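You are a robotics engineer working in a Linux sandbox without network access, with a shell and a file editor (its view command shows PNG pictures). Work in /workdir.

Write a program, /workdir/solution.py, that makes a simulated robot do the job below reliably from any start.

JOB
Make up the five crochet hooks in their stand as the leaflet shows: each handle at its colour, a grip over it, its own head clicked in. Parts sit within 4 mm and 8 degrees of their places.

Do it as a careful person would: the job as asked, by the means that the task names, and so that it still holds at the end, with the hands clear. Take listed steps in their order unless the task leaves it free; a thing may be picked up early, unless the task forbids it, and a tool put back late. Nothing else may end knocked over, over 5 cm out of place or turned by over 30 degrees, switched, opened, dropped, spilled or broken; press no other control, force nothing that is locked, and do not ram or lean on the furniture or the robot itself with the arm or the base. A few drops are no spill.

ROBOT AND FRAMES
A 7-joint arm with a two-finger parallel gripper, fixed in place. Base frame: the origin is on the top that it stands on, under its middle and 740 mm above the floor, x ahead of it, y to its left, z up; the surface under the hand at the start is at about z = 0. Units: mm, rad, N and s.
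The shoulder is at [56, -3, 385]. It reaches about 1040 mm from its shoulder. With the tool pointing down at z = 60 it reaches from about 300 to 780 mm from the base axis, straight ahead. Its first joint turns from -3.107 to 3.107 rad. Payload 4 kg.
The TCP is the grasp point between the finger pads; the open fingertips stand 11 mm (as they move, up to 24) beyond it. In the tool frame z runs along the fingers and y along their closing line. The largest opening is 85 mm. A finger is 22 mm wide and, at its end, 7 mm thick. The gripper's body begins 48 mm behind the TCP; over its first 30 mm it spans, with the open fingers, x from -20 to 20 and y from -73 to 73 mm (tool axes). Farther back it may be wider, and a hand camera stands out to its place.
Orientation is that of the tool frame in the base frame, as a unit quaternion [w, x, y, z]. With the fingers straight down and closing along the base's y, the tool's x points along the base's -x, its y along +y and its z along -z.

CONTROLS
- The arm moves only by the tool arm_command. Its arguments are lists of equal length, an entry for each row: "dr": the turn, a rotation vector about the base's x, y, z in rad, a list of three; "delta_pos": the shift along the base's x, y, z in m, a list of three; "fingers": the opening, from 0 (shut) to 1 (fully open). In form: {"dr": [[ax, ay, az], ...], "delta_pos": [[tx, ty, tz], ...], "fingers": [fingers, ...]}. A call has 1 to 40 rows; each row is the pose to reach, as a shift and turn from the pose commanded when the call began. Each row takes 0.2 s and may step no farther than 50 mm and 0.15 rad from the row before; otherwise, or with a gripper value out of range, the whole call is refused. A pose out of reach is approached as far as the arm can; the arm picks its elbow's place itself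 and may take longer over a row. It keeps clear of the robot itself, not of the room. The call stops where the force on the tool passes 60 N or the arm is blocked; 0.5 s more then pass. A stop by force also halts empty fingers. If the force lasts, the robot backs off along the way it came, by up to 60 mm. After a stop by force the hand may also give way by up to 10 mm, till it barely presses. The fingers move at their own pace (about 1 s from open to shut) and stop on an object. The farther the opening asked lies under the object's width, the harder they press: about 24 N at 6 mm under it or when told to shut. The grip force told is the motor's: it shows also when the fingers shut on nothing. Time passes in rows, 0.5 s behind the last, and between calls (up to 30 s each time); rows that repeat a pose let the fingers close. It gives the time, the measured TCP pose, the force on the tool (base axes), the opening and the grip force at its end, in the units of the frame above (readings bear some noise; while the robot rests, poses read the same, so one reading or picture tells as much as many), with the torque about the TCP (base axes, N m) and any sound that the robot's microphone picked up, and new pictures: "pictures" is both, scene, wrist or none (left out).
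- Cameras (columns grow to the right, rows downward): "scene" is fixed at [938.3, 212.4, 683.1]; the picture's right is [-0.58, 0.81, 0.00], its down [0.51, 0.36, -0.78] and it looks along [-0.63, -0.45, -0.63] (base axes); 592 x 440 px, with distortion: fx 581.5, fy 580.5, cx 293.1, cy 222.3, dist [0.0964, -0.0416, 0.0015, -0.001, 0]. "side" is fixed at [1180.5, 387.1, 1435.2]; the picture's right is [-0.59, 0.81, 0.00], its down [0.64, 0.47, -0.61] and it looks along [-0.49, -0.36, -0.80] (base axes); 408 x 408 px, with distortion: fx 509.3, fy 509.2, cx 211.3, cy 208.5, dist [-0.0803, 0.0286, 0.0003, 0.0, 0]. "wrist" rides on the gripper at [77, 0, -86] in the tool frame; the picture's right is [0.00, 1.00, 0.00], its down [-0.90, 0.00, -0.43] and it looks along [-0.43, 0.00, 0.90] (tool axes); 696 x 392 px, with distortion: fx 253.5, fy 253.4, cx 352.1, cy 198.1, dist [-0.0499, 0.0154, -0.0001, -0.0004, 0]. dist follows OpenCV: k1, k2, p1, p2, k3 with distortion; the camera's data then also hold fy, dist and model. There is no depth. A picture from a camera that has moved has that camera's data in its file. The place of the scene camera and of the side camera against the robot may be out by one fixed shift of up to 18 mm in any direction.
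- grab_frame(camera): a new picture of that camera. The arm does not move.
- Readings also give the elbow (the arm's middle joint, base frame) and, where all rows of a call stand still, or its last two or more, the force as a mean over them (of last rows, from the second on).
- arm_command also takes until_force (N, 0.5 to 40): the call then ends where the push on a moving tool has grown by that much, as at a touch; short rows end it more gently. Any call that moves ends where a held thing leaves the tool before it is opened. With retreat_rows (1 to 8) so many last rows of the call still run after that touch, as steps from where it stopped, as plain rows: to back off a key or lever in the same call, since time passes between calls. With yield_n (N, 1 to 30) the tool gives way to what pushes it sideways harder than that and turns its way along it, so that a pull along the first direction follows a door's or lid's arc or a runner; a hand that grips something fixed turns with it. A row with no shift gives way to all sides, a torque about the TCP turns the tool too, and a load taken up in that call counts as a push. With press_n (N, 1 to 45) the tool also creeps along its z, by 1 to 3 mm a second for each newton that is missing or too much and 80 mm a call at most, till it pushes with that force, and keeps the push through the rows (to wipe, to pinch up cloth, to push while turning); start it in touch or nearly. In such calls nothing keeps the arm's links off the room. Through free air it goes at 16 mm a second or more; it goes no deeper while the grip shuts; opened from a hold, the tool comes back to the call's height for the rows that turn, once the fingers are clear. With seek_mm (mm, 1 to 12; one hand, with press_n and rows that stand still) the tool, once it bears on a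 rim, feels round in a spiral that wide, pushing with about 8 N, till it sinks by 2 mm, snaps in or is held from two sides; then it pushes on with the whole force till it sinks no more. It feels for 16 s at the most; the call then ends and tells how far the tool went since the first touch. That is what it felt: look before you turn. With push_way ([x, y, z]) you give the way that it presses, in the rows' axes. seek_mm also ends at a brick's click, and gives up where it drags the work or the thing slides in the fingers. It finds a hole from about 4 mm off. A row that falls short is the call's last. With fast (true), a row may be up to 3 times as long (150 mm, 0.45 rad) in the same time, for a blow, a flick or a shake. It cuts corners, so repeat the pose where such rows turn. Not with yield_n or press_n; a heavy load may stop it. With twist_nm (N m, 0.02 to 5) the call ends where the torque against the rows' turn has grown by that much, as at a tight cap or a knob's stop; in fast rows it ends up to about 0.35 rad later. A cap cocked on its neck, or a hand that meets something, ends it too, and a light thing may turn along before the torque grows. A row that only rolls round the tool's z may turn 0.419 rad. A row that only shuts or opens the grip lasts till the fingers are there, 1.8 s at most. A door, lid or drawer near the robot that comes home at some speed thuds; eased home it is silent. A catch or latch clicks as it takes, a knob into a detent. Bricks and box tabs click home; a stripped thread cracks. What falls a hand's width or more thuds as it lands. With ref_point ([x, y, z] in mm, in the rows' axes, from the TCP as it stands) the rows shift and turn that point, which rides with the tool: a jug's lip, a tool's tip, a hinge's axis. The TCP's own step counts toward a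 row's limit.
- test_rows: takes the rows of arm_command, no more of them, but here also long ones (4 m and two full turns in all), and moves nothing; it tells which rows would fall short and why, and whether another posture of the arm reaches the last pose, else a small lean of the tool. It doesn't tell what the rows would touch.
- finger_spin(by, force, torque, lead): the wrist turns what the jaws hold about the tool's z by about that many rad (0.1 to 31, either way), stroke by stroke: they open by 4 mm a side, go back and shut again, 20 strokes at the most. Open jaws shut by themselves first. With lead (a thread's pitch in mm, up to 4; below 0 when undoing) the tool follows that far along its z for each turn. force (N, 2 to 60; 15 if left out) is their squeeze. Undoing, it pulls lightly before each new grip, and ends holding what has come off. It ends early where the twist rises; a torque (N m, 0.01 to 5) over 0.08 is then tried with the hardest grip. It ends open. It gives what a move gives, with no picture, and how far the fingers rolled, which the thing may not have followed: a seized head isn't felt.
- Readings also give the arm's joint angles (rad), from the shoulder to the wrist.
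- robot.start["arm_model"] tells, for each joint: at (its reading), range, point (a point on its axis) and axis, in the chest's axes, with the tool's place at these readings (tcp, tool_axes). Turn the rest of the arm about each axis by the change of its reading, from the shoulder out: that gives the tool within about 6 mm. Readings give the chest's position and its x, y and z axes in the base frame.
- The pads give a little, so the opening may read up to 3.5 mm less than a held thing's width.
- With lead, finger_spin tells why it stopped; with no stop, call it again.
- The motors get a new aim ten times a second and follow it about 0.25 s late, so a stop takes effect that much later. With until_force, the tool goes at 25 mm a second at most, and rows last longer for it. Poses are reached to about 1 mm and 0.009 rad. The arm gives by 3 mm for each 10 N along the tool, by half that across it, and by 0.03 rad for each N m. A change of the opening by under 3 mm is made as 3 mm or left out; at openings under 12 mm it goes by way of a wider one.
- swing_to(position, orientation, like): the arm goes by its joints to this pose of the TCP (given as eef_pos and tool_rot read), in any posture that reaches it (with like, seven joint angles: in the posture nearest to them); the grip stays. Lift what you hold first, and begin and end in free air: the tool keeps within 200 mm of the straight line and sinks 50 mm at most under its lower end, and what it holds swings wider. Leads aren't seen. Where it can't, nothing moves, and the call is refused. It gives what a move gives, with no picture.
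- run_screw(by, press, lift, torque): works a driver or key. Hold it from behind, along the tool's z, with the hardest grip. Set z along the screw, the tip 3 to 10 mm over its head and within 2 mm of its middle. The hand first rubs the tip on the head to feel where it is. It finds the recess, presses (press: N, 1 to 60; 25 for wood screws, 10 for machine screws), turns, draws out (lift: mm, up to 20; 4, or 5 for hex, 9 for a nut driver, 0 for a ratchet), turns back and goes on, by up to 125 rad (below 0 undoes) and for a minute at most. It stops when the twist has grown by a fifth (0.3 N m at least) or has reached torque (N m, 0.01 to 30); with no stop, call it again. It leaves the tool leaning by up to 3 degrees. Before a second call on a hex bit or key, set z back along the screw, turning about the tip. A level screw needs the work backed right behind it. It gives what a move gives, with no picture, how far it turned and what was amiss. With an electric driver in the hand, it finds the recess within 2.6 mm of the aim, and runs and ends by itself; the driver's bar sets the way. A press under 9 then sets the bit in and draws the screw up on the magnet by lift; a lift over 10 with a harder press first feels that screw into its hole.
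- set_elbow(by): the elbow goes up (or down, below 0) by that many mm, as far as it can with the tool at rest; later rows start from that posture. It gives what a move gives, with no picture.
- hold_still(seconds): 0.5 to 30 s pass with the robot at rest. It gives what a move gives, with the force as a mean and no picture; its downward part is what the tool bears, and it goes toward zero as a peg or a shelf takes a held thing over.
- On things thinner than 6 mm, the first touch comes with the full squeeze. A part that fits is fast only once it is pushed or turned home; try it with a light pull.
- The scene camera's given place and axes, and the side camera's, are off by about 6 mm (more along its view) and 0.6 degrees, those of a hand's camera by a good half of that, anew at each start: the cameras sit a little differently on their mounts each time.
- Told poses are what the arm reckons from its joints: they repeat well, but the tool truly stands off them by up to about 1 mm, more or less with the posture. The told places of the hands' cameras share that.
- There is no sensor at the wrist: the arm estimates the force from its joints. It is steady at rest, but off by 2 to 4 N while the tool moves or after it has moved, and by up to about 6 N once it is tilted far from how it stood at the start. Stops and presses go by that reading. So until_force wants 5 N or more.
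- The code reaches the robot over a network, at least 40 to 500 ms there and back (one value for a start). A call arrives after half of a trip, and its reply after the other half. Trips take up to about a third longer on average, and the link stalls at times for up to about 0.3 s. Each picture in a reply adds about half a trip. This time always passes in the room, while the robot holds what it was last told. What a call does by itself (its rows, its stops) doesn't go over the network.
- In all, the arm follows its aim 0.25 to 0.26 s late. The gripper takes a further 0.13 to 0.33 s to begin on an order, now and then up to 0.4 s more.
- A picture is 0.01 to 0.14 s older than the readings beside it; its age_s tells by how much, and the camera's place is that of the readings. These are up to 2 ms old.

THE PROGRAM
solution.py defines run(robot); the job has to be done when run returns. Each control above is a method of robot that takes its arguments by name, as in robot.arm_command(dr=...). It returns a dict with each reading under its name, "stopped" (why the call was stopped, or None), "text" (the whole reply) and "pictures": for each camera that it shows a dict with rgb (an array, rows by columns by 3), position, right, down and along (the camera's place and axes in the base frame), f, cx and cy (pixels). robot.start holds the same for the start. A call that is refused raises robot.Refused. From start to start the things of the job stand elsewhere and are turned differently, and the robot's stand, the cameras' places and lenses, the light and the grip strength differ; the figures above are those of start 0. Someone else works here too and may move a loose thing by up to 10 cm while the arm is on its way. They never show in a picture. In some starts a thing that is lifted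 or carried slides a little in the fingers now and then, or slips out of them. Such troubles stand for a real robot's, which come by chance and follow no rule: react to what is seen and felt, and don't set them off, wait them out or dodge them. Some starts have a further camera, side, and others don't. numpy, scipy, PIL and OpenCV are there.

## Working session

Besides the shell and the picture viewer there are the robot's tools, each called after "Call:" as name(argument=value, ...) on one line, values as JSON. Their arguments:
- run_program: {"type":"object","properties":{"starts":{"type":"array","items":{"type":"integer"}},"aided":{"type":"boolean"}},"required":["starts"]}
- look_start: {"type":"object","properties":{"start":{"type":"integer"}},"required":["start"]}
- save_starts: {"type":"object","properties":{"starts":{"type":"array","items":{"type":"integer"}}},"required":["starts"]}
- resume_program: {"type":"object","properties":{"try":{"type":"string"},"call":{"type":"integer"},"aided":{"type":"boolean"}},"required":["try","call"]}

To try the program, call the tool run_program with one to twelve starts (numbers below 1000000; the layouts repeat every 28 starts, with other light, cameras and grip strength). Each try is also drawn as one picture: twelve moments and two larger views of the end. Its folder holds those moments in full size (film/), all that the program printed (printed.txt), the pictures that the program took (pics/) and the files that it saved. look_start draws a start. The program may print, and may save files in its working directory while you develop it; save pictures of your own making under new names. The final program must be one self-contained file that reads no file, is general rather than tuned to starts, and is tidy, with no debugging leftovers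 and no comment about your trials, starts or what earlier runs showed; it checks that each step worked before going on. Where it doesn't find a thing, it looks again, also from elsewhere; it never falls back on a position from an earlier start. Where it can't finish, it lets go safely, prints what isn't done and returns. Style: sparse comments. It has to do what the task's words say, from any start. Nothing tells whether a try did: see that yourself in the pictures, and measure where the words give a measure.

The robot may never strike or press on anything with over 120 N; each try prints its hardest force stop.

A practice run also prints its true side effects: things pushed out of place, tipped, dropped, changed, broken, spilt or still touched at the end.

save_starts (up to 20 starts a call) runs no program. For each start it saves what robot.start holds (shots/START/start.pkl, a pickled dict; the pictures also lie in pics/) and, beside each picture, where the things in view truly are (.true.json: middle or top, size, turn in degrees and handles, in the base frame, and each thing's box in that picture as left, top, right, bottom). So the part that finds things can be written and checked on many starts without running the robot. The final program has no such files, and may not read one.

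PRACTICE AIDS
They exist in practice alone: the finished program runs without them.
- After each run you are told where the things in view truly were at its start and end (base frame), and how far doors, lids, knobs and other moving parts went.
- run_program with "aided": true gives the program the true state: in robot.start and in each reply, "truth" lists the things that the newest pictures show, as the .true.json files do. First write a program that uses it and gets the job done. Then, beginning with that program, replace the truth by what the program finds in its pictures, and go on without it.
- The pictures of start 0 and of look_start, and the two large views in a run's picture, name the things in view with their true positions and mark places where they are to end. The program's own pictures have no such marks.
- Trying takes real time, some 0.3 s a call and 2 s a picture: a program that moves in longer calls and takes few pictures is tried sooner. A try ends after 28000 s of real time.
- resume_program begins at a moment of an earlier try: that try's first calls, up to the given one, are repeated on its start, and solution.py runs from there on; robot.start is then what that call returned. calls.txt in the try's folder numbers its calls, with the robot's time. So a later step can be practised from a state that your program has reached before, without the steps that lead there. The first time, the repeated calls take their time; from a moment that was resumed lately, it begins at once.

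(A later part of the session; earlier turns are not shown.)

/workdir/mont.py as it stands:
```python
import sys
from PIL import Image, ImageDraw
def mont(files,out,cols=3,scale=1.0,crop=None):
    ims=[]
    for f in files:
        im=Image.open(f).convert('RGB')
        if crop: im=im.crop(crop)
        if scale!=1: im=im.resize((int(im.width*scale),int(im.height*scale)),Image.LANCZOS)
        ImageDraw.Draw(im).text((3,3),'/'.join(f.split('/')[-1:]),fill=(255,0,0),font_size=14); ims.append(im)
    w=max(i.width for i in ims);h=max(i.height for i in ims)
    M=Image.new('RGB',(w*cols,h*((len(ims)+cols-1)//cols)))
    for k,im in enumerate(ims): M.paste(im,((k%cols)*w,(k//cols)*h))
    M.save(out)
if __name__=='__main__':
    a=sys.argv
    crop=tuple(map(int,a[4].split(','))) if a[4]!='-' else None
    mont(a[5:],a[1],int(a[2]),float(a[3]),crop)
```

```bash
cd /workdir && cat src/a_base.py src/c_move.py src/dev.py mk.py lg.sh
```

```text
"""Makes up five crochet hooks in their stand: handles, then grips, then heads."""
import copy
import itertools

import cv2
import numpy as np
from scipy.optimize import least_squares
from scipy.spatial.transform import Rotation

# Lengths are in mm and angles in rad. Colours are in the order of the stand's labels.
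COLOURS = ("green", "red", "blue", "purple", "yellow")
UP = np.array([0.0, 0.0, 1.0])


def turn(vector):
    return Rotation.from_rotvec(vector).as_matrix()


def about(axis, angle):
    """Rotation matrices about x, y or z (0, 1, 2) for an array of angles."""
    return turn(np.asarray(angle, float).reshape(-1, 1) * np.eye(3)[axis]).reshape(np.shape(angle) + (3, 3))


def tool_frame(heading, tilt):
    """The camera looks toward heading; a positive tilt lowers the camera's side."""
    return about(2, heading) @ about(1, np.pi - np.asarray(tilt))


def wrap(angle):
    return (angle + np.pi) % (2 * np.pi) - np.pi


def at(xy, z):
    return np.array([xy[0], xy[1], z], float)


def unit(v):
    return v / np.maximum(np.linalg.norm(v, axis=-1, keepdims=True), 1e-9)


def ramp(value, low, high):
    return np.clip((value - low) / (high - low), 0, 1)


def grid(*axes):
    return np.stack(np.meshgrid(*axes, indexing="ij"), -1).reshape(-1, len(axes))


def span(half, step):
    return np.arange(-round(half / step), round(half / step) + 1) * float(step)


def carry(pose, points):
    """Points of a thing's own frame in the base frame, for a pose (x, y, yaw) or an array of them."""
    pose = np.asarray(pose, float)
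    return np.asarray(points, float) @ about(2, -pose[..., 2]) + (pose * (1, 1, 0))[..., None, :]


# ---------------------------------------------------------------- the hand

CAMERA_AT = np.array([76.8, 0.0, -86.6])
CAMERA_AXES = np.array([[0, 1, 0], [-0.9028, 0, -0.4301], [-0.4301, 0, 0.9028]])


def tip_reach(gap):
    """How far the fingertips stand beyond the TCP."""
    return np.sqrt(57.5 ** 2 - (gap / 2 - 5.7) ** 2) - 33.0


def finger_links(gap):
    """Each link of a finger: its ends in the tool's y and z, its radius and its half width."""
    h, e = gap / 2, tip_reach(gap)
    drive = 0.68 - 0.8 * gap / 85
    inner, outer = (h + 7.5, e - 44.5), (h + 25.5, e - 51)
    knuckle = (30.6 + 31.7 * np.cos(drive), -83.5 + 31.7 * np.sin(drive))
    return [((h + 4, e - 4), (h + 4, e - 34), 4, 11), ((h + 9, e - 22), (h + 10, e - 40), 5.5, 8),
            (inner, outer, 6.5, 13.5), ((13.2, -77.5), inner, 6.5, 19.5),
            (outer, knuckle, 6.5, 13.5), (knuckle, (30.6, -83.5), 7, 13.5)]


def hand_solids(gap):
    """The parts of the hand that its own camera sees, each as the corners of a convex solid."""
    ring = np.exp(1j * np.pi / 4 * (np.arange(8) + 0.5)) * 1.06
    solids = [np.array(list(itertools.product((-20, 20), (-22, 22), (-80, -62))), float),
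              np.array([(40 * c.real, 40 * c.imag, z) for c in ring for z in (-76, -100)])]
    for side in (-1, 1):
        h, e = gap / 2, tip_reach(gap)
        solids.append(np.array(list(itertools.product((-11, 11), (side * h, side * (h + 7.5)), (e, e - 38)))))
        for a, b, r, w in finger_links(gap)[1:]:
            solids.append(np.array([(x, side * (y + r * c.real), z + r * c.imag)
                                    for y, z in (a, b) for c in ring for x in (-w, w)]))
    return solids


def hand_balls(gap):
    """Balls (x, y, z, radius) in the tool frame that fill the hand, its camera and the wrist."""
    balls, links = [], finger_links(gap)
    links[0] = (np.subtract(links[0][0], (0, 6)),) + links[0][1:]  # the grasp itself keeps the very tips clear
    for (a, b, r, w), side in itertools.product(links, (-1, 1)):
        count = int(np.hypot(*np.subtract(a, b)) / (1.5 * r)) + 2
        for (y, z), x in itertools.product(np.linspace(a, b, count), np.linspace(r - w, w - r, 2 + (w > 2 * r))):
            balls.append((x, side * y, z, r))
    balls += [(x, y, -68, 12) for x in (-9, 9) for y in (-15, 0, 15)]
    balls += [(0, 0, z, 42) for z in (-105, -130)] + [(0, 0, z, 50) for z in range(-165, -330, -35)]
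    balls += [(82 + 0.9 * s, y, -96 + 0.43 * s, 18) for s in (-7, 7) for y in (-7, 7)]
    balls += [(55, 0, -115, 18), (-42, 0, -122, 26)] + [(60, y, -168, 26) for y in (-25, 25)]
    return np.array(balls, float)


# ---------------------------------------------------------------- the arm

class Kinematics:
    def __init__(self, start):
        model, chest = start["arm_model"], np.array(start["chest position"])
        self.rest, self.limits = np.array(model["at"]), np.array(model["range"])
        self.points, self.axes = np.array(model["point"]) + chest, unit(np.array(model["axis"]))
        self.tcp, self.frame = np.array(model["tcp"]) + chest, np.array(model["tool_axes"]).T
        self.shoulder = at(self.points[0], self.points[1][2])
        self.upper, self.fore, self.hand = (np.linalg.norm(a - b) for a, b in (
            self.points[[1, 3]], self.points[[3, 5]], (self.points[5], self.tcp)))

    def bearing(self, p):
        return np.arctan2(p[1] - self.shoulder[1], p[0] - self.shoulder[0])

    def forward(self, q):
        frame, shift = np.eye(3), np.zeros(3)
        for point, axis, angle in zip(self.points, self.axes, q - self.rest):
            step = turn(axis * angle)
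            shift, frame = shift + frame @ (point - step @ point), frame @ step
        return frame @ self.tcp + shift, frame @ self.frame

    def inverse(self, p, frame, flip=False):
        """Joint angles with the elbow up, and their least margin to a limit, for arrays of poses."""
        wrist = p - self.hand * frame[..., 2] - self.shoulder
        r, d = np.hypot(wrist[..., 0], wrist[..., 1]), np.linalg.norm(wrist, axis=-1)
        a, b = self.upper, self.fore
        q1 = np.arctan2(wrist[..., 1], wrist[..., 0])
        q2 = np.arctan2(r, wrist[..., 2]) - np.arccos(np.clip((a * a + d * d - b * b) / (2 * a * d), -1, 1))
        q4 = np.arccos(np.clip((d * d - a * a - b * b) / (2 * a * b), -1, 1))
        m = np.swapaxes(about(2, q1) @ about(1, q2 + q4), -1, -2) @ frame @ about(2, np.pi)
        q5, q6 = -np.arctan2(m[..., 1, 2], m[..., 0, 2]), np.arccos(np.clip(m[..., 2, 2], -1, 1))
        q7 = -np.arctan2(m[..., 2, 1], -m[..., 2, 0])
        if flip:
            q5, q6, q7 = wrap(q5 + np.pi), -q6, wrap(q7 + np.pi)
        q = np.stack([q1, q2, 0 * q1, q4, q5, q6, q7], -1)
        margin = np.minimum(q - self.limits[:, 0], self.limits[:, 1] - q).min(-1)
        return q, np.minimum(margin, q4 - 0.22)


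# ---------------------------------------------------------------- pictures

HUES = dict(green=113, red=0, blue=225, purple=265, yellow=43, wood=33)


def sample(image, pixels, outside=0.0):
    flat = np.asarray(pixels, np.float32).reshape(-1, 2)
    padded = np.resize(flat, (len(flat) // 1024 + 1, 1024, 2)) if len(flat) else np.zeros((1, 1, 2), np.float32)
    values = cv2.remap(image, padded, None, cv2.INTER_LINEAR, borderValue=(outside,) * 3)
    return values.reshape((-1,) + image.shape[2:])[:len(flat)].reshape(pixels.shape[:-1] + image.shape[2:])


class View:
    """A picture with its camera. fix corrects the camera's told place (mm) and axes (rad)."""

    def __init__(self, picture, fix=np.zeros(6), gap=None):
        self.rgb = np.asarray(picture["rgb"], np.float32)
        self.light = (self.rgb / 255) ** 2.2
        u, _, vt = np.linalg.svd(np.array([picture[k] for k in ("right", "down", "along")], float))
        self.told_axes, self.told_place = u @ vt, np.array(picture["position"], float)
        self.focal = np.array([picture["f"], picture.get("fy", picture["f"])])
        self.centre = np.array([picture["cx"], picture["cy"]])
        self.dist = np.array(picture.get("dist", np.zeros(5)), float)
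        self.gap, self.cache = gap, {}
        self.refit(fix)

    def refit(self, fix):
        self.axes = turn(fix[3:]) @ self.told_axes
        self.place = self.told_place + fix[:3] @ self.told_axes
        self.cache.pop("hand", None)
        return self

    def project(self, points):
        local = (points - self.place) @ self.axes.T
        depth = np.maximum(local[..., 2], 1.0)
        x, y = local[..., 0] / depth, local[..., 1] / depth
        r2 = np.minimum(x * x + y * y, 1.5 * np.sum((self.centre / self.focal) ** 2))
        k1, k2, p1, p2, k3 = self.dist
        scale = 1 + r2 * (k1 + r2 * (k2 + r2 * k3))
        bent = np.stack([x * scale + 2 * p1 * x * y + p2 * (r2 + 2 * x * x),
                         y * scale + 2 * p2 * x * y + p1 * (r2 + 2 * y * y)], -1)
        return bent * self.focal + self.centre

    def on_plane(self, pixels, z):
        matrix = np.array([[self.focal[0], 0, self.centre[0]], [0, self.focal[1], self.centre[1]], [0, 0, 1]])
        flat = cv2.undistortPoints(np.array(pixels, float).reshape(-1, 1, 2), matrix, self.dist)[:, 0]
        rays = np.c_[flat, np.ones(len(flat))] @ self.axes
        return self.place + rays * (z - self.place[2]) / np.minimum(rays[:, 2:], -1e-3)

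    def tool(self):
        """The tool's pose, from the told pose of the camera that rides on it."""
        frame = self.told_axes.T @ CAMERA_AXES
        return self.told_place - frame @ CAMERA_AT, frame

    def imagined(self, p, frame, fix, gap):
        """The hand's camera as it would stand at another pose of the tool."""
        view = copy.copy(self)
        view.told_axes, view.told_place, view.cache, view.gap = CAMERA_AXES @ frame.T, p + frame @ CAMERA_AT, {}, gap
        return view.refit(fix)

    def paint(self, mask, points, grow=0):
        points = points[(points - self.place) @ self.axes[2] > 5]
        if len(points) < 3:
            return
        outline = cv2.convexHull(np.clip(self.project(points) * 16, -3e4, 3e4).astype(np.int32))
        cv2.fillConvexPoly(mask, outline, 1, shift=4)
        if grow:
            cv2.polylines(mask, [outline], True, 1, 2 * grow, shift=4)

    def masked(self, solids, grow):
        mask = np.zeros(self.rgb.shape[:2], np.float32)
        for solid in solids:
            self.paint(mask, solid, grow)
        return mask

    def hand_mask(self):
        if "hand" not in self.cache:
            tcp, frame = self.tool()
            self.cache["hand"] = self.masked([] if self.gap is None else [
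                solid @ frame.T + tcp for solid in hand_solids(self.gap)], 2)
        return self.cache["hand"]

    def colours(self):
        """Hue, saturation and brightness, all against the grey of the top."""
        if "hsv" not in self.cache:
            rgb = cv2.GaussianBlur(self.rgb, (0, 0), 0.6)
            some = rgb[::4, ::4].reshape(-1, 3)
            grey = some[(some.min(1) > np.maximum(70, 0.78 * some.max(1))) & (some.max(1) < 252)]
            grey = np.vstack([grey, np.full(3, 180, np.float32)])
            r, g, b = cv2.split(rgb / np.median(grey / grey.mean(1, keepdims=True), 0))
            high, low = np.maximum(np.maximum(r, g), b), np.minimum(np.minimum(r, g), b)
            hue = np.degrees(np.arctan2(1.732 * (g - b), 2 * r - g - b))
            self.cache["hsv"] = hue, (high - low) / (high + 10), (high + 4) / np.median(grey)
        return self.cache["hsv"]

    def tint(self, name):
        """How well each pixel fits a colour, from 0 to 1."""
        if name not in self.cache:
            hue, saturation, brightness = self.colours()
            if name == "black":
                fit = ramp(np.log(brightness), np.log(0.52), np.log(0.24)) * ramp(saturation, 0.38, 0.22)
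            elif name == "deep":
                fit = ramp(np.log(brightness), np.log(0.6), np.log(0.06))
            elif name == "ink":
                fit = ramp(saturation, 0.13, 0.3)
            else:
                fit = ramp(abs((hue - HUES[name] + 180) % 360 - 180), 24, 12)
                fit *= ramp(saturation, *((0.52, 0.68) if name == "yellow" else (0.14, 0.36)))
                if name == "wood":
                    fit *= ramp(saturation, 0.72, 0.6)
            self.cache[name] = fit.astype(np.float32)
        return self.cache[name]


# ---------------------------------------------------------------- moving

class Trouble(Exception):
    """A step did not work."""


ROBOT_POSTS, ROBOT_PLATE = [(60, 0, 52, 460), (-50, 175, 45, 1500)], (15, 45, 0, 106, 172, 101)


class Room:
    """What the hand must keep off: the top, posts (x, y, radius, top), boxes (pose, half sizes, top), the leaflet."""

    def __init__(self, posts, boxes, leaflet):
        self.posts, self.boxes, self.leaflet = ROBOT_POSTS + posts, [ROBOT_PLATE] + boxes, leaflet

    def clearance(self, balls, p, frame):
        """The least distance of the balls from all that, for arrays of tool poses."""
        points = (balls[:, :3] @ np.swapaxes(frame, -1, -2) + p[..., None, :]).astype(np.float32)
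        x, y, z = np.moveaxis(points, -1, 0)

        def beyond(aside, above):
            return np.hypot(np.maximum(aside, 0), np.maximum(above, 0)) + np.minimum(np.maximum(aside, above), 0)

        def local(cx, cy, yaw):
            c, s = np.float32(np.cos(yaw)), np.float32(np.sin(yaw))
            return (x - cx) * c + (y - cy) * s, (y - cy) * c - (x - cx) * s

        least = z
        for cx, cy, radius, top in np.array(self.posts, np.float32):
            least = np.minimum(least, beyond(np.hypot(x - cx, y - cy) - radius, z - top))
        for cx, cy, yaw, half_u, half_v, top in np.array(self.boxes, np.float32):
            u, v = local(cx, cy, yaw)
            least = np.minimum(least, beyond(beyond(abs(u) - half_u, abs(v) - half_v), z - top))
        if self.leaflet is not None:
            u, v = local(*np.float32(self.leaflet))
            wedge = np.maximum(np.maximum(z * np.sin(LEAN) - v * np.cos(LEAN), v - 200), z - LEAFLET[1] * np.cos(LEAN))
            least = np.minimum(least, beyond(abs(u) - LEAFLET[0] / 2, wedge) - 6)
        return (least - balls[:, 3]).min(-1)


class Arm:
    """The robot's controls, by absolute poses. p and frame are the pose last commanded."""

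    def __init__(self, robot):
        self.robot, self.reply, self.model = robot, robot.start, Kinematics(robot.start)
        self.opening = 85.0
        self.resync()

    @property
    def here(self):
        return np.array(self.reply["eef_pos"], float)

    @property
    def gap(self):
        return self.reply["finger_gap"]

    def resync(self):
        w, x, y, z = self.reply["tool_rot"]
        self.p, self.frame = self.here, Rotation.from_quat([x, y, z, w]).as_matrix()

    def rows(self, p, frame, step, rest):
        shift, spin = p - self.p, Rotation.from_matrix(frame @ self.frame.T).as_rotvec()
        count = int(max(np.linalg.norm(shift) / step, np.linalg.norm(spin) / 0.12)) + 1
        shares = np.minimum(np.arange(1, count + rest + 1) / count, 1)[:, None]
        return dict(dr=(shares * spin).tolist(), delta_pos=(shares * shift / 1000).tolist(),
                    fingers=[self.opening / 85] * len(shares))

    def move(self, p=None, frame=None, step=40, rest=0, picture=False, **options):
        """A straight move; tells whether it was stopped."""
        p = self.p if p is None else np.array(p, float)
        frame = self.frame if frame is None else frame
        self.reply = self.robot.arm_command(**self.rows(p, frame, step, rest + 2 * picture),
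                                            pictures="wrist" if picture else "none", **options)
        self.p, self.frame = p, frame
        stopped = bool(self.reply["stopped"])
        if stopped or "press_n" in options or np.linalg.norm(self.here - p) > 12:
            self.p = self.here
        trace("move", p.round(1), options, self.reply)  # DEV
        return stopped

    def can_reach(self, p):
        return "fall short" not in self.robot.test_rows(**self.rows(p, self.frame, 40, 0))["text"]

    def fingers(self, opening):
        self.opening = opening
        self.move()

    def posture(self, p, frame):
        """The joint angles for a pose, with the wrist as it is now where that has room; or None."""
        now = np.array(self.reply["joint angles"])
        options = [self.model.inverse(p, frame, flip) for flip in (False, True)]
        options = [(np.abs(q - now).max() + 3 * (abs(q[4]) > 2) + 10 * max(0, 0.15 - margin), k, q)
                   for k, (q, margin) in enumerate(options) if margin > 0.01]
        return min(options)[2] if options else None

    def swing(self, p, frame, q):
        x, y, z, w = Rotation.from_matrix(frame).as_quat()
        self.reply = self.robot.swing_to(position=list(map(float, p)), orientation=[w, x, y, z], like=q.tolist())
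        self.p, self.frame = np.array(p, float), frame
        trace("swing", self.p.round(1), q.round(2), self.reply)  # DEV
        if self.reply["stopped"] or np.linalg.norm(self.here - p) > 8:
            self.resync()
            raise Trouble("the arm did not get to where it was sent")

    def travel(self, p, frame, room, balls):
        """Goes to a pose by the joints, rising first as far as it takes for the way to be clear."""
        for floor in np.arange(0, 300, 45) + min(p[2], self.p[2]):
            if self.p[2] < floor - 1:
                self.move(at(self.p, floor))
            goal = at(p, max(p[2], floor))
            now, then = np.array(self.reply["joint angles"]), self.posture(goal, frame)
            if then is None:
                break
            way = np.linspace(now, then, 4 + int(abs(then - now).max() / 0.06))
            places, frames = map(np.array, zip(*map(self.model.forward, way)))
            free = room.clearance(balls, places, frames)
            if free.min() < min(18, free[-1] - 1, max(free[0] - 1, 10)):
                continue
            legs = int(abs(then - now)[:6].max() / 0.9) + 1
            try:
                for q in np.linspace(now, then, legs + 1)[1:-1]:
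                    self.swing(*self.model.forward(q), q)
                self.swing(goal, frame, then)
            except self.robot.Refused as refusal:
                log("refused", refusal)  # DEV
                continue
            if goal[2] > p[2]:
                self.move(p)
            return
        raise Trouble("the arm finds no way there")

    def strain(self, p, frames, rises):
        """What it costs the arm to hold these poses and to go straight up from them; infinite where it can't."""
        best = np.full(len(p), np.inf)
        now = np.array(self.reply["joint angles"])
        for flip in (False, True):
            q, margin = self.model.inverse(p + np.array(rises)[:, None, None] * UP, frames, flip)
            margin, bend = margin.min(0), abs(q[..., 5]).min(0)
            swivel = np.ptp(q[..., [4, 6]], axis=0).max(-1)
            cost = (2 * ramp(margin, 0.35, 0.05) ** 2 + 2 * ramp(bend, 0.5, 0.15) ** 2 + swivel
                    + 0.06 * abs(q[-1] - now).max(-1) + 0.5 * ramp(abs(q[0, :, 4]), 1, 2))
            best = np.minimum(best, np.where((margin > 0.05) & (bend > 0.15) & (swivel < 1), cost, np.inf))
        return best
import pickle, time
_LOG = [None]
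def log(*a):
    if _LOG[0] is None: _LOG[0] = open('log.txt', 'w')
    with np.printoptions(suppress=True, precision=2, linewidth=200):
        print(*a, file=_LOG[0], flush=True)
def trace(tag, a, b, L):
    extra = {k: v for k, v in L.items() if not k.startswith('stopped') and k not in ('mean force','text','t','eef_pos','tool_rot','force','ft_torque','finger_gap','gripper_force','joint angles','elbow','chest position','chest axes','truth','pictures',"joints allow a turn about the tool's z of")}
    log('   .', L['t'], tag, a, b if len(b) else '', '->', L['eef_pos'], (L['stopped'] or '')[:70], 'F', L['force'], 'gap', L['finger_gap'], extra or '', 'q', np.round(L['joint angles'], 2))
def keep(name, obj):
    pickle.dump(obj, open(name + '.pkl', 'wb'))
_N = [0]
def keepview(job):
    _N[0] += 1
    r = job.arm.reply
    pickle.dump(dict(pic=dict(r['pictures']['wrist']), gap=r['finger_gap'], fix=job.fix, t=r['t'], stand=job.stand, truth=r.get('truth'),
                     held=job.held and (job.held.kind, job.held.colour, job.held.foot, job.held.frame), fitted=set(job.fitted)), open('view%03d.pkl' % _N[0], 'wb'))
    log('VIEW', _N[0])
_S = [0]
def show(job, view, part, mask, half=50, scale=4):
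    _S[0] += 1
    cx, cy = np.clip(np.round(view.project(part.middle)), 0, (696, 392)).astype(int); x0, y0 = cx - half, cy - half
    rgb = 255 * (view.rgb / 255) ** 0.75
    rgb[cv2.morphologyEx(mask, cv2.MORPH_GRADIENT, np.ones((2, 2))) > 0] *= (0.7, 1.2, 1.2)
    im = cv2.copyMakeBorder(rgb, half, half, half, half, cv2.BORDER_CONSTANT)[cy:cy + 2 * half, cx:cx + 2 * half]
    im = np.clip(cv2.resize(im, None, fx=scale, fy=scale, interpolation=cv2.INTER_CUBIC), 0, 255).astype(np.uint8)
    for _, o, *_ in part.sights(view, mask, None):
        for p in view.project(part.placed(o[:, 0])):
            q = (p - (x0, y0) + 0.5) * scale - 0.5
            if abs(q).max() < 5000: cv2.circle(im, tuple(np.round(q * 16).astype(int).tolist()), 12, (255, 255, 255), -1, cv2.LINE_AA, 4)
    cv2.imwrite('show%03d_v%03d.jpg' % (_S[0], _N[0]), im[..., ::-1])
"""import the concatenated sources as a module"""
import glob,types,sys
def source(dev=True):
    files=sorted(glob.glob('/workdir/src/[a-z]_*.py'))
    parts=[open(f).read() for f in files]
    if dev: parts.insert(1,'\n\n'+open('/workdir/src/dev.py').read())
    s=''.join(parts)
    if not dev: s=''.join(l for l in s.splitlines(True) if not l.rstrip().endswith('# DEV'))
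    return s
def load():
    open('/workdir/_all.py','w').write(source())
    import importlib; importlib.invalidate_caches()
    return importlib.import_module('_all')
if __name__=='__main__':
    s=source(dev='final' not in sys.argv)
    for a in sys.argv[1:]:
        if a.endswith('.py'): s+='\n\n'+open(a).read()
    open('/workdir/solution.py','w').write(s)
#!/bin/bash
# lg.sh RUN [all]: short log
f=/workdir/runs/$1/log.txt
if [ "$2" = all ]; then sed -E "s/ q \[.*//" $f; else grep -E -v '^(VIEW|search)' $f | grep -E -v "^   \. .*(swing|move \[[^]]*\]  ->)" | sed -E "s/ q \[.*//"; fi
```

```bash
cd /workdir && cat src/b_see.py; ls runs; du -sh runs; df -h /workdir | tail -1
```

```text
# ---------------------------------------------------------------- fitting outlines to edges
# An outline is an array of marks. Each mark is a point, a point a hair farther along, and one a hair outside.

HAIR = 0.1


def marks(points, along, outward):
    points = np.asarray(points, float)
    return np.stack([points, points + HAIR * np.asarray(along), points + HAIR * np.asarray(outward)], 1)


def facing(pixels):
    """The outward normals of marks that are given as pixels."""
    normals = unit(pixels[:, 1] - pixels[:, 0])[:, ::-1] * (1, -1)
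    return normals * np.sign(np.sum(normals * (pixels[:, 2] - pixels[:, 0]), 1, keepdims=True))


def snap(view, pixels, tint, hidden, reach):
    """For each mark the nearby edge where the tint ends: its pixel, the normal, and a weight from 0 to 1."""
    normals, steps = facing(pixels), span(reach + 2, 0.5)
    line = pixels[:, :1] + normals[:, None] * steps[:, None]
    light, inside = sample(view.light, line), sample(tint, line)
    change = np.linalg.norm(light[:, 6:-2] - light[:, 2:-6] + light[:, 5:-3] - light[:, 3:-5], axis=2)
    contrast = np.linalg.norm(np.sqrt(light[:, 7:-1]) - np.sqrt(light[:, 1:-7]), axis=2)
    gate = ramp(inside[:, :-8] - inside[:, 8:], 0.05, 0.35)
    gate *= sample(hidden, line[:, 2:-6], 1.0) + sample(hidden, line[:, 6:-2], 1.0) == 0
    gate[:, 1:-1] *= (change[:, 1:-1] >= change[:, :-2]) & (change[:, 1:-1] >= change[:, 2:])
    worth = np.sqrt(contrast) * gate * np.exp(-0.5 * (steps[4:-4] / (0.8 * reach)) ** 2)
    rows, best = np.arange(len(line)), worth[:, 1:-1].argmax(1) + 1
    before, top, after = (change[rows, best + k] for k in (-1, 0, 1))
    offset = steps[4:-4][best] + 0.25 * (after - before) / np.maximum(2 * top - before - after, 1e-6)
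    weight = gate[rows, best] * ramp(contrast[rows, best], 0.02, 0.2)
    return pixels[:, 0] + normals * np.clip(offset, -reach, reach)[:, None], normals, weight


def settle(sights, guess, spread, reaches, home=None):
    """Moves the unknowns until outlines lie on edges; gives them, and the share of open marks that found one.

    sights(unknowns) lists (view, outline, tint, hidden, draw), where draw(unknowns, points) gives pixels.
    """
    x, spread = np.array(guess, float), np.array(spread, float)
    home = x.copy() if home is None else home
    for reach in reaches:
        matches, count = [], 0
        for view, outline, tint, hidden, draw in sights(x):
            if len(outline):
                pixels = draw(x, outline)
                edge, normals, weight = snap(view, pixels, tint, hidden, reach)
                count += np.sum(sample(hidden, pixels[:, 0], 1.0) == 0)
                matches.append([draw] + [a[weight > 0] for a in (outline[:, 0], edge, normals, weight)])
        weights = np.concatenate([m[4] for m in matches] + [np.zeros(0)])
        if not len(weights):
            return x, 0.0

        def errors(x):
            return np.concatenate([np.sum((draw(x, points) - edge) * normals, 1)
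                                   for draw, points, edge, normals, _ in matches])

        error = errors(x)
        slopes = np.stack([errors(x + nudge) - error for nudge in np.diag(0.01 * spread)], 1) * 100
        step = np.zeros(len(x))
        for _ in range(6):
            trust = weights / (1 + ((error + slopes @ step) / (0.3 * reach)) ** 2)
            step = -np.linalg.solve(slopes.T * trust @ slopes + np.eye(len(x)),
                                    slopes.T @ (trust * error) + (x - home) / spread)
        x = x + step * spread
    return x, np.sum((abs(errors(x)) < 0.9) * np.minimum(3 * weights, 1)) / max(count, 10)


# ---------------------------------------------------------------- the stand

STAND, PITCH, HOLE_FLOOR = np.array([135.0, 36.0, 34.0]), 52.0, 12.0
HOLES = np.array([(PITCH * k, 0, STAND[2]) for k in range(-2, 3)])
LABELS, LABEL = HOLES - (0, 24.0, 0), np.array([18.0, 9.0])


def rectangle(middle, half, step, sides=((1, 0), (-1, 0), (0, 1), (0, -1))):
    outline = [np.zeros((0, 3, 3))]
    for out in np.array([(u, v, 0) for u, v in sides], float):
        along, size = np.cross(UP, out), at(half, 0)
        shares = span(abs(along) @ size - 0.5 * step - 1, step)[:, None]
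        outline.append(marks(middle + out * size + shares * along, along, out))
    return np.concatenate(outline)


def stand_score(view, poses, hidden):
    """How much the picture looks like the stand at each pose, from about 0 to 1."""
    def mean(name, points):
        pixels = view.project(carry(poses, points))
        shown = 1 - sample(hidden, pixels, 1.0)
        return (np.sum(sample(view.tint(name), pixels) * shown, -1) + 0.2) / (shown.sum(-1) + 1)

    rim = np.r_[grid([-12, -4, 4, 12], [-7, 7], [0]), grid([-14, 14], [0], [0])]
    labels = np.array([mean(colour, rim + label) for colour, label in zip(COLOURS, LABELS)])
    wood = np.r_[grid(span(130, 26), [14, 28], [STAND[2]]), grid(span(130, 52), [-24.5], [STAND[2]]) + (26, 0, 0)]
    return labels.mean(0) * (0.4 + 0.6 * mean("wood", wood[abs(wood[:, 0]) < 131]))


def find_stand(view, hidden, guesses=()):
    """The stand's likeliest pose in one picture, and its score."""
    spots = []
    for k, colour in enumerate(COLOURS[:4]):
        mask = cv2.morphologyEx(np.uint8(view.tint(colour) * (1 - hidden) > 0.4), cv2.MORPH_CLOSE, np.ones((3, 3)))
        _, _, stats, middles = cv2.connectedComponentsWithStats(mask)
        for blob in np.argsort(-stats[1:, 4])[:25] + 1:
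            spots.append((k, view.on_plane(middles[blob], STAND[2])[0]))
    poses = list(guesses)
    for (i, a), (j, b) in itertools.combinations(spots, 2):
        if i < j and abs(np.linalg.norm(b - a) / (PITCH * (j - i)) - 1) < 0.25:
            yaw = np.arctan2(b[1] - a[1], b[0] - a[0])
            poses.append(at((a + b) / 2 - about(2, yaw) @ (LABELS[i] + LABELS[j]) / 2, yaw))
    if not poses:
        return None, 0.0
    poses = np.array(poses)
    for size in (4, 2, 1):
        poses = poses[np.argsort(-stand_score(view, poses, hidden))[:4]]
        poses = (poses[:, None] + grid(span(2, 1), span(2, 1), span(0.02, 0.01)) * size).reshape(-1, 3)
    scores = stand_score(view, poses, hidden)
    return poses[scores.argmax()], scores.max()


def stand_sights(view, pose, hidden, draw):
    eye = (view.place - at(pose, 0)) @ about(2, pose[2])
    sides = [s for s in ((1, 0), (-1, 0), (0, 1), (0, -1)) if eye[:2] @ s < STAND[:2] @ np.abs(s)]
    labels = np.concatenate([rectangle(label, LABEL, 3) for label in LABELS[:4]])
    wood = view.tint("wood")
    return [(view, rectangle(STAND * UP, STAND - 0.25, 5, sides), wood, hidden, draw), (view, labels, 1 - wood, hidden, draw)]


def fit_stand(views, pose, masks):
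    def drawer(view):
        return lambda x, points: view.project(points @ about(2, x[2]).T + at(x, 0))

    def sights(x):
        return [s for view, mask in zip(views, masks) for s in stand_sights(view, x, mask, drawer(view))]

    return settle(sights, pose, (5, 5, 0.05), (6, 4, 3, 2))


def calibrate(views, pose):
    """The hand camera's error on its mount, and the stand's pose, from pictures of the stand from several sides."""
    def drawer(view):
        return lambda x, points: view.refit(x[3:]).project(points @ about(2, x[2]).T + at(x, 0))

    def sights(x):
        return [s for v in views for s in stand_sights(v.refit(x[3:]), x[:3], v.hand_mask(), drawer(v))]

    spread = np.array([20, 20, 0.1] + [4] * 3 + [0.008] * 3)
    home = np.r_[pose, np.zeros(6)]
    seen = []
    for view in views:
        rough, score = find_stand(view.refit(np.zeros(6)), view.hand_mask(), [pose])
        if score > 0.3:
            seen.append((drawer(view), view.project(carry(rough, LABELS[1:4]))))

    def errors(x):
        return np.concatenate([(draw(x, LABELS[1:4]) - pixels).ravel() for draw, pixels in seen] + [(x - home) / spread])

    x = least_squares(errors, home, x_scale=spread, loss="soft_l1").x
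    x, share = settle(sights, x, spread, (5, 4, 3, 2, 2), home)
    for view in views:
        view.refit(x[3:])
    return x[3:], x[:3], share


# ---------------------------------------------------------------- the parts
# A profile lists (height over the foot, radius); bore is the radius of the opening in the top.

SHAPES = dict(
    handle=dict(profile=[(0, 6), (3.5, 8), (45.7, 8), (46, 5.5), (85, 5.5), (85.8, 4.9)], bore=3.75),
    grip=dict(profile=[(0, 10.1), (0.8, 10.8), (38.2, 10.8), (39, 10.1)], bore=6.3),
    head=dict(profile=[(11.8, 7.8), (27.8, 7.8), (33, 1.5)], bore=0),
)
# Each part as plain cylinders (from, to, radius), with the head's pin and wire.
BULK = dict(handle=[(0, 46, 8), (46, 86, 5.5)], grip=[(0, 39, 10.8)], head=[(0, 12, 3), (12, 31, 8), (31, 68, 1.5)])


class Part:
    """A round part. Its frame has z along its axis, and a short y if the part is squashed.

    Under the height `sunk` it is hidden in what it stands in.
    """

    def __init__(self, kind, colour, foot, frame=np.eye(3), sunk=-1.0):
        self.kind, self.colour, self.foot, self.frame, self.sunk = kind, colour, np.array(foot, float), frame, sunk
        self.profile, self.bore = np.array(SHAPES[kind]["profile"], float), SHAPES[kind]["bore"]
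        self.axis, self.top = frame[:, 2], self.profile[-1, 0]
        self.shown = max(sunk, self.profile[0, 0]), self.profile[self.profile[:, 1] > 4][-1, 0]
        self.middle = self.point(np.mean(self.shown))

    def __str__(self):
        return "a grip" if self.kind == "grip" else f"the {self.colour} {self.kind}"

    def point(self, height):
        return self.foot + self.axis * height

    def moved(self, shift, frame=np.eye(3)):
        return Part(self.kind, self.colour, frame @ self.foot + shift, frame @ self.frame, self.sunk)

    def solids(self):
        return [self.placed(np.concatenate([circle(h, radius)[::2, 0] for h in (max(low, self.sunk), high)]))
                for low, high, radius in BULK[self.kind]]

    def balls(self):
        return np.array([(*self.point(h), radius) for low, high, radius in BULK[self.kind]
                         for h in np.linspace(low, high, int((high - low) / 10) + 2)])

    def posts(self):
        if self.axis[2] > 0.98:
            return [(*self.point(high)[:2], radius, self.point(high)[2]) for _, high, radius in BULK[self.kind]]
        return [(x, y, radius, z + radius) for x, y, z, radius in self.balls()]

    def nudged(self, x, pivot):
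        """The part shifted by x[:3] and turned by x[3:] about a point of its axis, all in its own axes."""
        spin = turn(self.frame @ (x[3], x[4], 0))
        return self.moved(self.point(pivot) + self.frame @ x[:3] - spin @ self.point(pivot), spin)

    def placed(self, points):
        return points @ self.frame.T + self.foot

    def covers(self, points, eye):
        """Whether the lines of sight through points pass through the part; all in its own axes."""
        line = points[:, None] + unit(points - eye)[:, None] * (span(9.5, 0.1) * abs(span(9.5, 0.1)))[:, None]
        radius = np.interp(line[..., 2], *self.profile.T, left=0, right=0) * (line[..., 2] > self.sunk)
        return (np.hypot(line[..., 0], line[..., 1]) < radius).any(1)

    def outline(self, view):
        """The marks of its silhouette in a picture, in its own axes."""
        eye = np.linalg.solve(self.frame, view.place - self.foot)
        toward, found = np.arctan2(eye[1], eye[0]), []
        for (h0, r0), (h1, r1) in zip(self.profile, self.profile[1:]):
            if h1 - h0 > 2:
                slope, heights = (r1 - r0) / (h1 - h0), np.arange(h0 + 1, h1, 2.0)[:, None]
                touch = (r0 + slope * (eye[2] - h0)) / max(np.hypot(*eye[:2]), 1e-6)
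                for side in (-1, 1) if abs(touch) < 1 else ():
                    out = about(2, toward + side * np.arccos(touch))[:, 0]
                    found.append(marks(out * (r0 + slope * (heights - h0)) + heights * UP, UP + slope * out, out))
        found = np.concatenate(found + [circle(h, r) for h, r in self.profile])
        found = found[found[:, 0, 2] > self.sunk + 0.5]
        return found[~self.covers(found[:, 2], eye)]

    def sights(self, view, hidden, draw):
        sights = [(view, self.outline(view), view.tint(self.colour), hidden, draw)]
        if self.bore and unit(view.place - self.point(self.top)) @ self.axis > 0.5:
            sights.append((view, circle(self.top, self.bore), view.tint("deep"), hidden, draw))
        return sights


def circle(height, radius):
    out = about(2, np.linspace(0, 2 * np.pi, int(3 * radius) + 6, endpoint=False))[..., 0]
    return marks(out * radius + height * UP, np.cross(UP, out), out)


def fit_part(part, views, masks, spread, pivot, reaches=(4, 3, 2, 2)):
    """The part moved onto its edges in the pictures, and the share of its outline that was found."""
    def drawer(view):
        return lambda x, points: view.project(part.nudged(x, pivot).placed(points))

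    def sights(x):
        return [s for view, mask in zip(views, masks) for s in part.nudged(x, pivot).sights(view, mask, drawer(view))]

    x, share = settle(sights, np.zeros(5), spread, reaches)
    return part.nudged(x, pivot), share


def likeness(part, feet, axes, views, masks):
    """For many places of a part, how much it stands out there in the pictures, from about 0 to 1."""
    heights = np.linspace(part.shown[0] + 2, part.shown[1] - 2, 5)
    radii = np.interp(heights, *part.profile.T)[:, None]
    middles = feet[:, None] + axes[:, None] * heights[:, None]
    total, weights = 0, 0.02
    for view, mask in zip(views, masks):
        sight = middles[:, 2:3] - view.place
        distance = np.linalg.norm(sight, axis=2, keepdims=True)
        side = unit(np.cross(axes[:, None], sight))
        ahead, margin = unit(np.cross(sight, side)), 1.5 + 2.2 * distance / view.focal[0]
        facing_eye = abs(np.sum(axes[:, None] * sight, 2, keepdims=True)) / distance
        end = ahead * (facing_eye * radii.max() + margin + 2 * np.sqrt(1.0001 - facing_eye ** 2))
        wide = side * (np.maximum(radii, facing_eye ** 8 * radii.max()) + margin)
        groups = (np.concatenate([middles + 0.55 * side * radii, middles - 0.55 * side * radii], 1),
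                  np.concatenate([middles[:, ::2] + wide[:, ::2], middles[:, ::2] - wide[:, ::2]]
                                 + [middles[:, :1] - end, middles[:, -1:] + end] * 2, 1))
        means, seen = [], 1
        for points in groups:
            pixels = view.project(points)
            shown = 1 - sample(mask, pixels, 1.0)
            means.append(np.sum(sample(view.tint(part.colour), pixels) * shown, 1) / (shown.sum(1) + 1e-3))
            seen = seen * shown.mean(1)
        weight = seen * ramp(distance[:, 0, 0], 900, 0) ** 2
        total, weights = total + weight * (means[0] - means[1]), weights + weight
    return total / weights


def upright(axis, across=None):
    """A frame with z along axis, and y level or as near to `across` as can be."""
    across = np.cross(UP, axis + (1e-6, 0, 0)) if across is None else across
    x = unit(np.cross(across, axis))
    return np.stack([x, np.cross(axis, x), axis], 1)


def candidates(part, middles, axes, views, masks, count):
    """The likeliest few poses of a part, with its middle at one of the points and along one of the axes."""
    centre, fits, shown = np.mean(part.shown), 0, 0.1
    for view, mask in zip(views, masks):
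        pixels = view.project(middles)
        free = 1 - sample(mask, pixels, 1.0)
        fits, shown = fits + free * sample(view.tint(part.colour), pixels), shown + free
    middles = middles[fits > 0.35 * shown]
    middles, axes = np.repeat(middles, len(axes), 0), np.tile(axes, (len(middles), 1))
    scores, found = likeness(part, middles - centre * axes, axes, views, masks), []
    while len(found) < count and len(scores) and scores.max() > 0.25:
        k = scores.argmax()
        found.append(Part(part.kind, part.colour, middles[k] - centre * axes[k], upright(axes[k]), part.sunk))
        scores[np.linalg.norm(middles - middles[k], axis=1) < 17] = 0
    return found


# ---------------------------------------------------------------- the leaflet

LEAN, LEAFLET = np.radians(30), (420.0, 300.0)
# The drawn stands of its six panels: (across, up the sheet) of the left and the right end.
DRAWINGS = np.array([[(-197, 204), (-77, 187)], [(-59, 180), (62, 162)], [(75, 180), (195, 162)],
                     [(-193, 47), (-78, 28)], [(-60, 66), (62, 46)], [(75, 65), (197, 65)]], float)


def leaflet_score(poses, views):
    def on_sheet(drawings, shares, rises):
        u, s = np.concatenate([drawings[:, 0] + k * (drawings[:, 1] - drawings[:, 0]) + (0, rise)
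                               for k in shares for rise in rises]).T
        return carry(poses, np.c_[u, s * np.sin(LEAN), s * np.cos(LEAN)])

    ink = on_sheet(DRAWINGS, (0.07, 0.5, 0.93), (-5, 5))
    paper = np.concatenate([on_sheet(DRAWINGS, (0.2, 0.8), (-23,)), on_sheet(DRAWINGS[[0, 5]], (0.2, 0.8), (26,)),
                            on_sheet(DRAWINGS, (-0.06, 1.06), (0,))], 1)
    total = 0
    for view in views:
        means, seen = [], 1
        for points in (ink, paper):
            pixels = view.project(points)
            shown = 1 - sample(view.hand_mask(), pixels, 1.0)
            means.append(np.sum(sample(view.tint("ink"), pixels) * shown, 1) / (shown.sum(1) + 1))
            seen = np.minimum(seen, shown.mean(1))
        total = total + seen * (means[0] - 1.3 * means[1])
    return total


def find_leaflet(views, poses):
    for size in (4, 2, 1):
        poses = poses[np.argsort(-leaflet_score(poses, views))[:10]]
        poses = (poses[:, None] + grid(span(4, 2), span(4, 2), span(0.02, 0.01)) * size).reshape(-1, 3)
    scores = leaflet_score(poses, views)
    return poses[scores.argmax()], scores.max()


def leaflet_guesses(stand):
    across, back, yaw = grid(span(260, 20), np.arange(50, 300, 14), np.arange(0, 2 * np.pi, 0.11)).T
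    c, s = np.cos(yaw), np.sin(yaw)
    return np.c_[stand[0] + c * across - s * back, stand[1] + s * across + c * back, yaw]
002_start1
004_start0
005_start0
006_start0
007_start0
008_start0
008_start10
008_start3
008_start6
009_start13
009_start14
009_start19
009_start20
009_start21
009_start22
009_start23
009_start8
010_start0
011_start14
012_start0
012_start10
012_start8
1.4G	runs
/dev/vda        252G  2.8G   79G   4% /
```

```bash
cd /workdir && ls runs/012_start0 | head -30; grep -n -E "VIEW|held|close_in" runs/012_start0/log.txt | head -30; cd runs/012_start0; python3 ../../mont.py ../../v/m.png 4 1 - show001*.jpg show002*.jpg show003*.jpg show004*.jpg show005*.jpg show006*.jpg show007*.jpg show008*.jpg
```

```text
calls.txt
film
film.png
log.txt
pics
printed.txt
show001_v010.jpg
show002_v011.jpg
show003_v013.jpg
show004_v015.jpg
show005_v017.jpg
show006_v019.jpg
show007_v021.jpg
show008_v023.jpg
show009_v030.jpg
show010_v031.jpg
show011_v033.jpg
show012_v035.jpg
show013_v037.jpg
show014_v039.jpg
show015_v041.jpg
show016_v043.jpg
show017_v050.jpg
show018_v051.jpg
show019_v053.jpg
show020_v055.jpg
show021_v057.jpg
show022_v059.jpg
show023_v061.jpg
show024_v063.jpg
4:VIEW 1
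7:VIEW 2
10:VIEW 3
13:VIEW 4
16:VIEW 5
20:VIEW 6
23:VIEW 7
26:VIEW 8
29:VIEW 9
46:VIEW 10
47:close_in the blue handle score 0.92 share 0.91 [-0.01 -0.08 -0.  ] [0.12 0.1 ]
49:VIEW 11
50:close_in the blue handle score 0.95 share 0.85 [-0.16 -0.23 -0.01] [-0.2  -0.14]
59:VIEW 12
62:VIEW 13
63:held steady 0.49 [-0.02 -0.14 -0.09] slid 0.66 [-0.12 -0.04  3.04] tilt -5.2 SLIP
75:VIEW 14
78:VIEW 15
79:held steady 0.69 [-0.   -0.12  0.05] slid 0.79 [-0.33 -0.17 -0.84] tilt -0.6 SLIP
89:VIEW 16
92:VIEW 17
93:held steady 0.80 [-0.02 -0.19 -0.01] slid 0.80 [ 0.15 -0.19 -0.28] tilt 0.1 
103:VIEW 18
106:VIEW 19
107:held steady 0.77 [-0.   -0.21  0.01] slid 0.77 [ 0.   -0.21 -0.  ] tilt -0.0 
117:VIEW 20
120:VIEW 21
121:held steady 0.75 [ 0.   -0.2   0.02] slid 0.76 [-0.47 -0.21  0.73] tilt -0.3 
131:VIEW 22
134:VIEW 23
```

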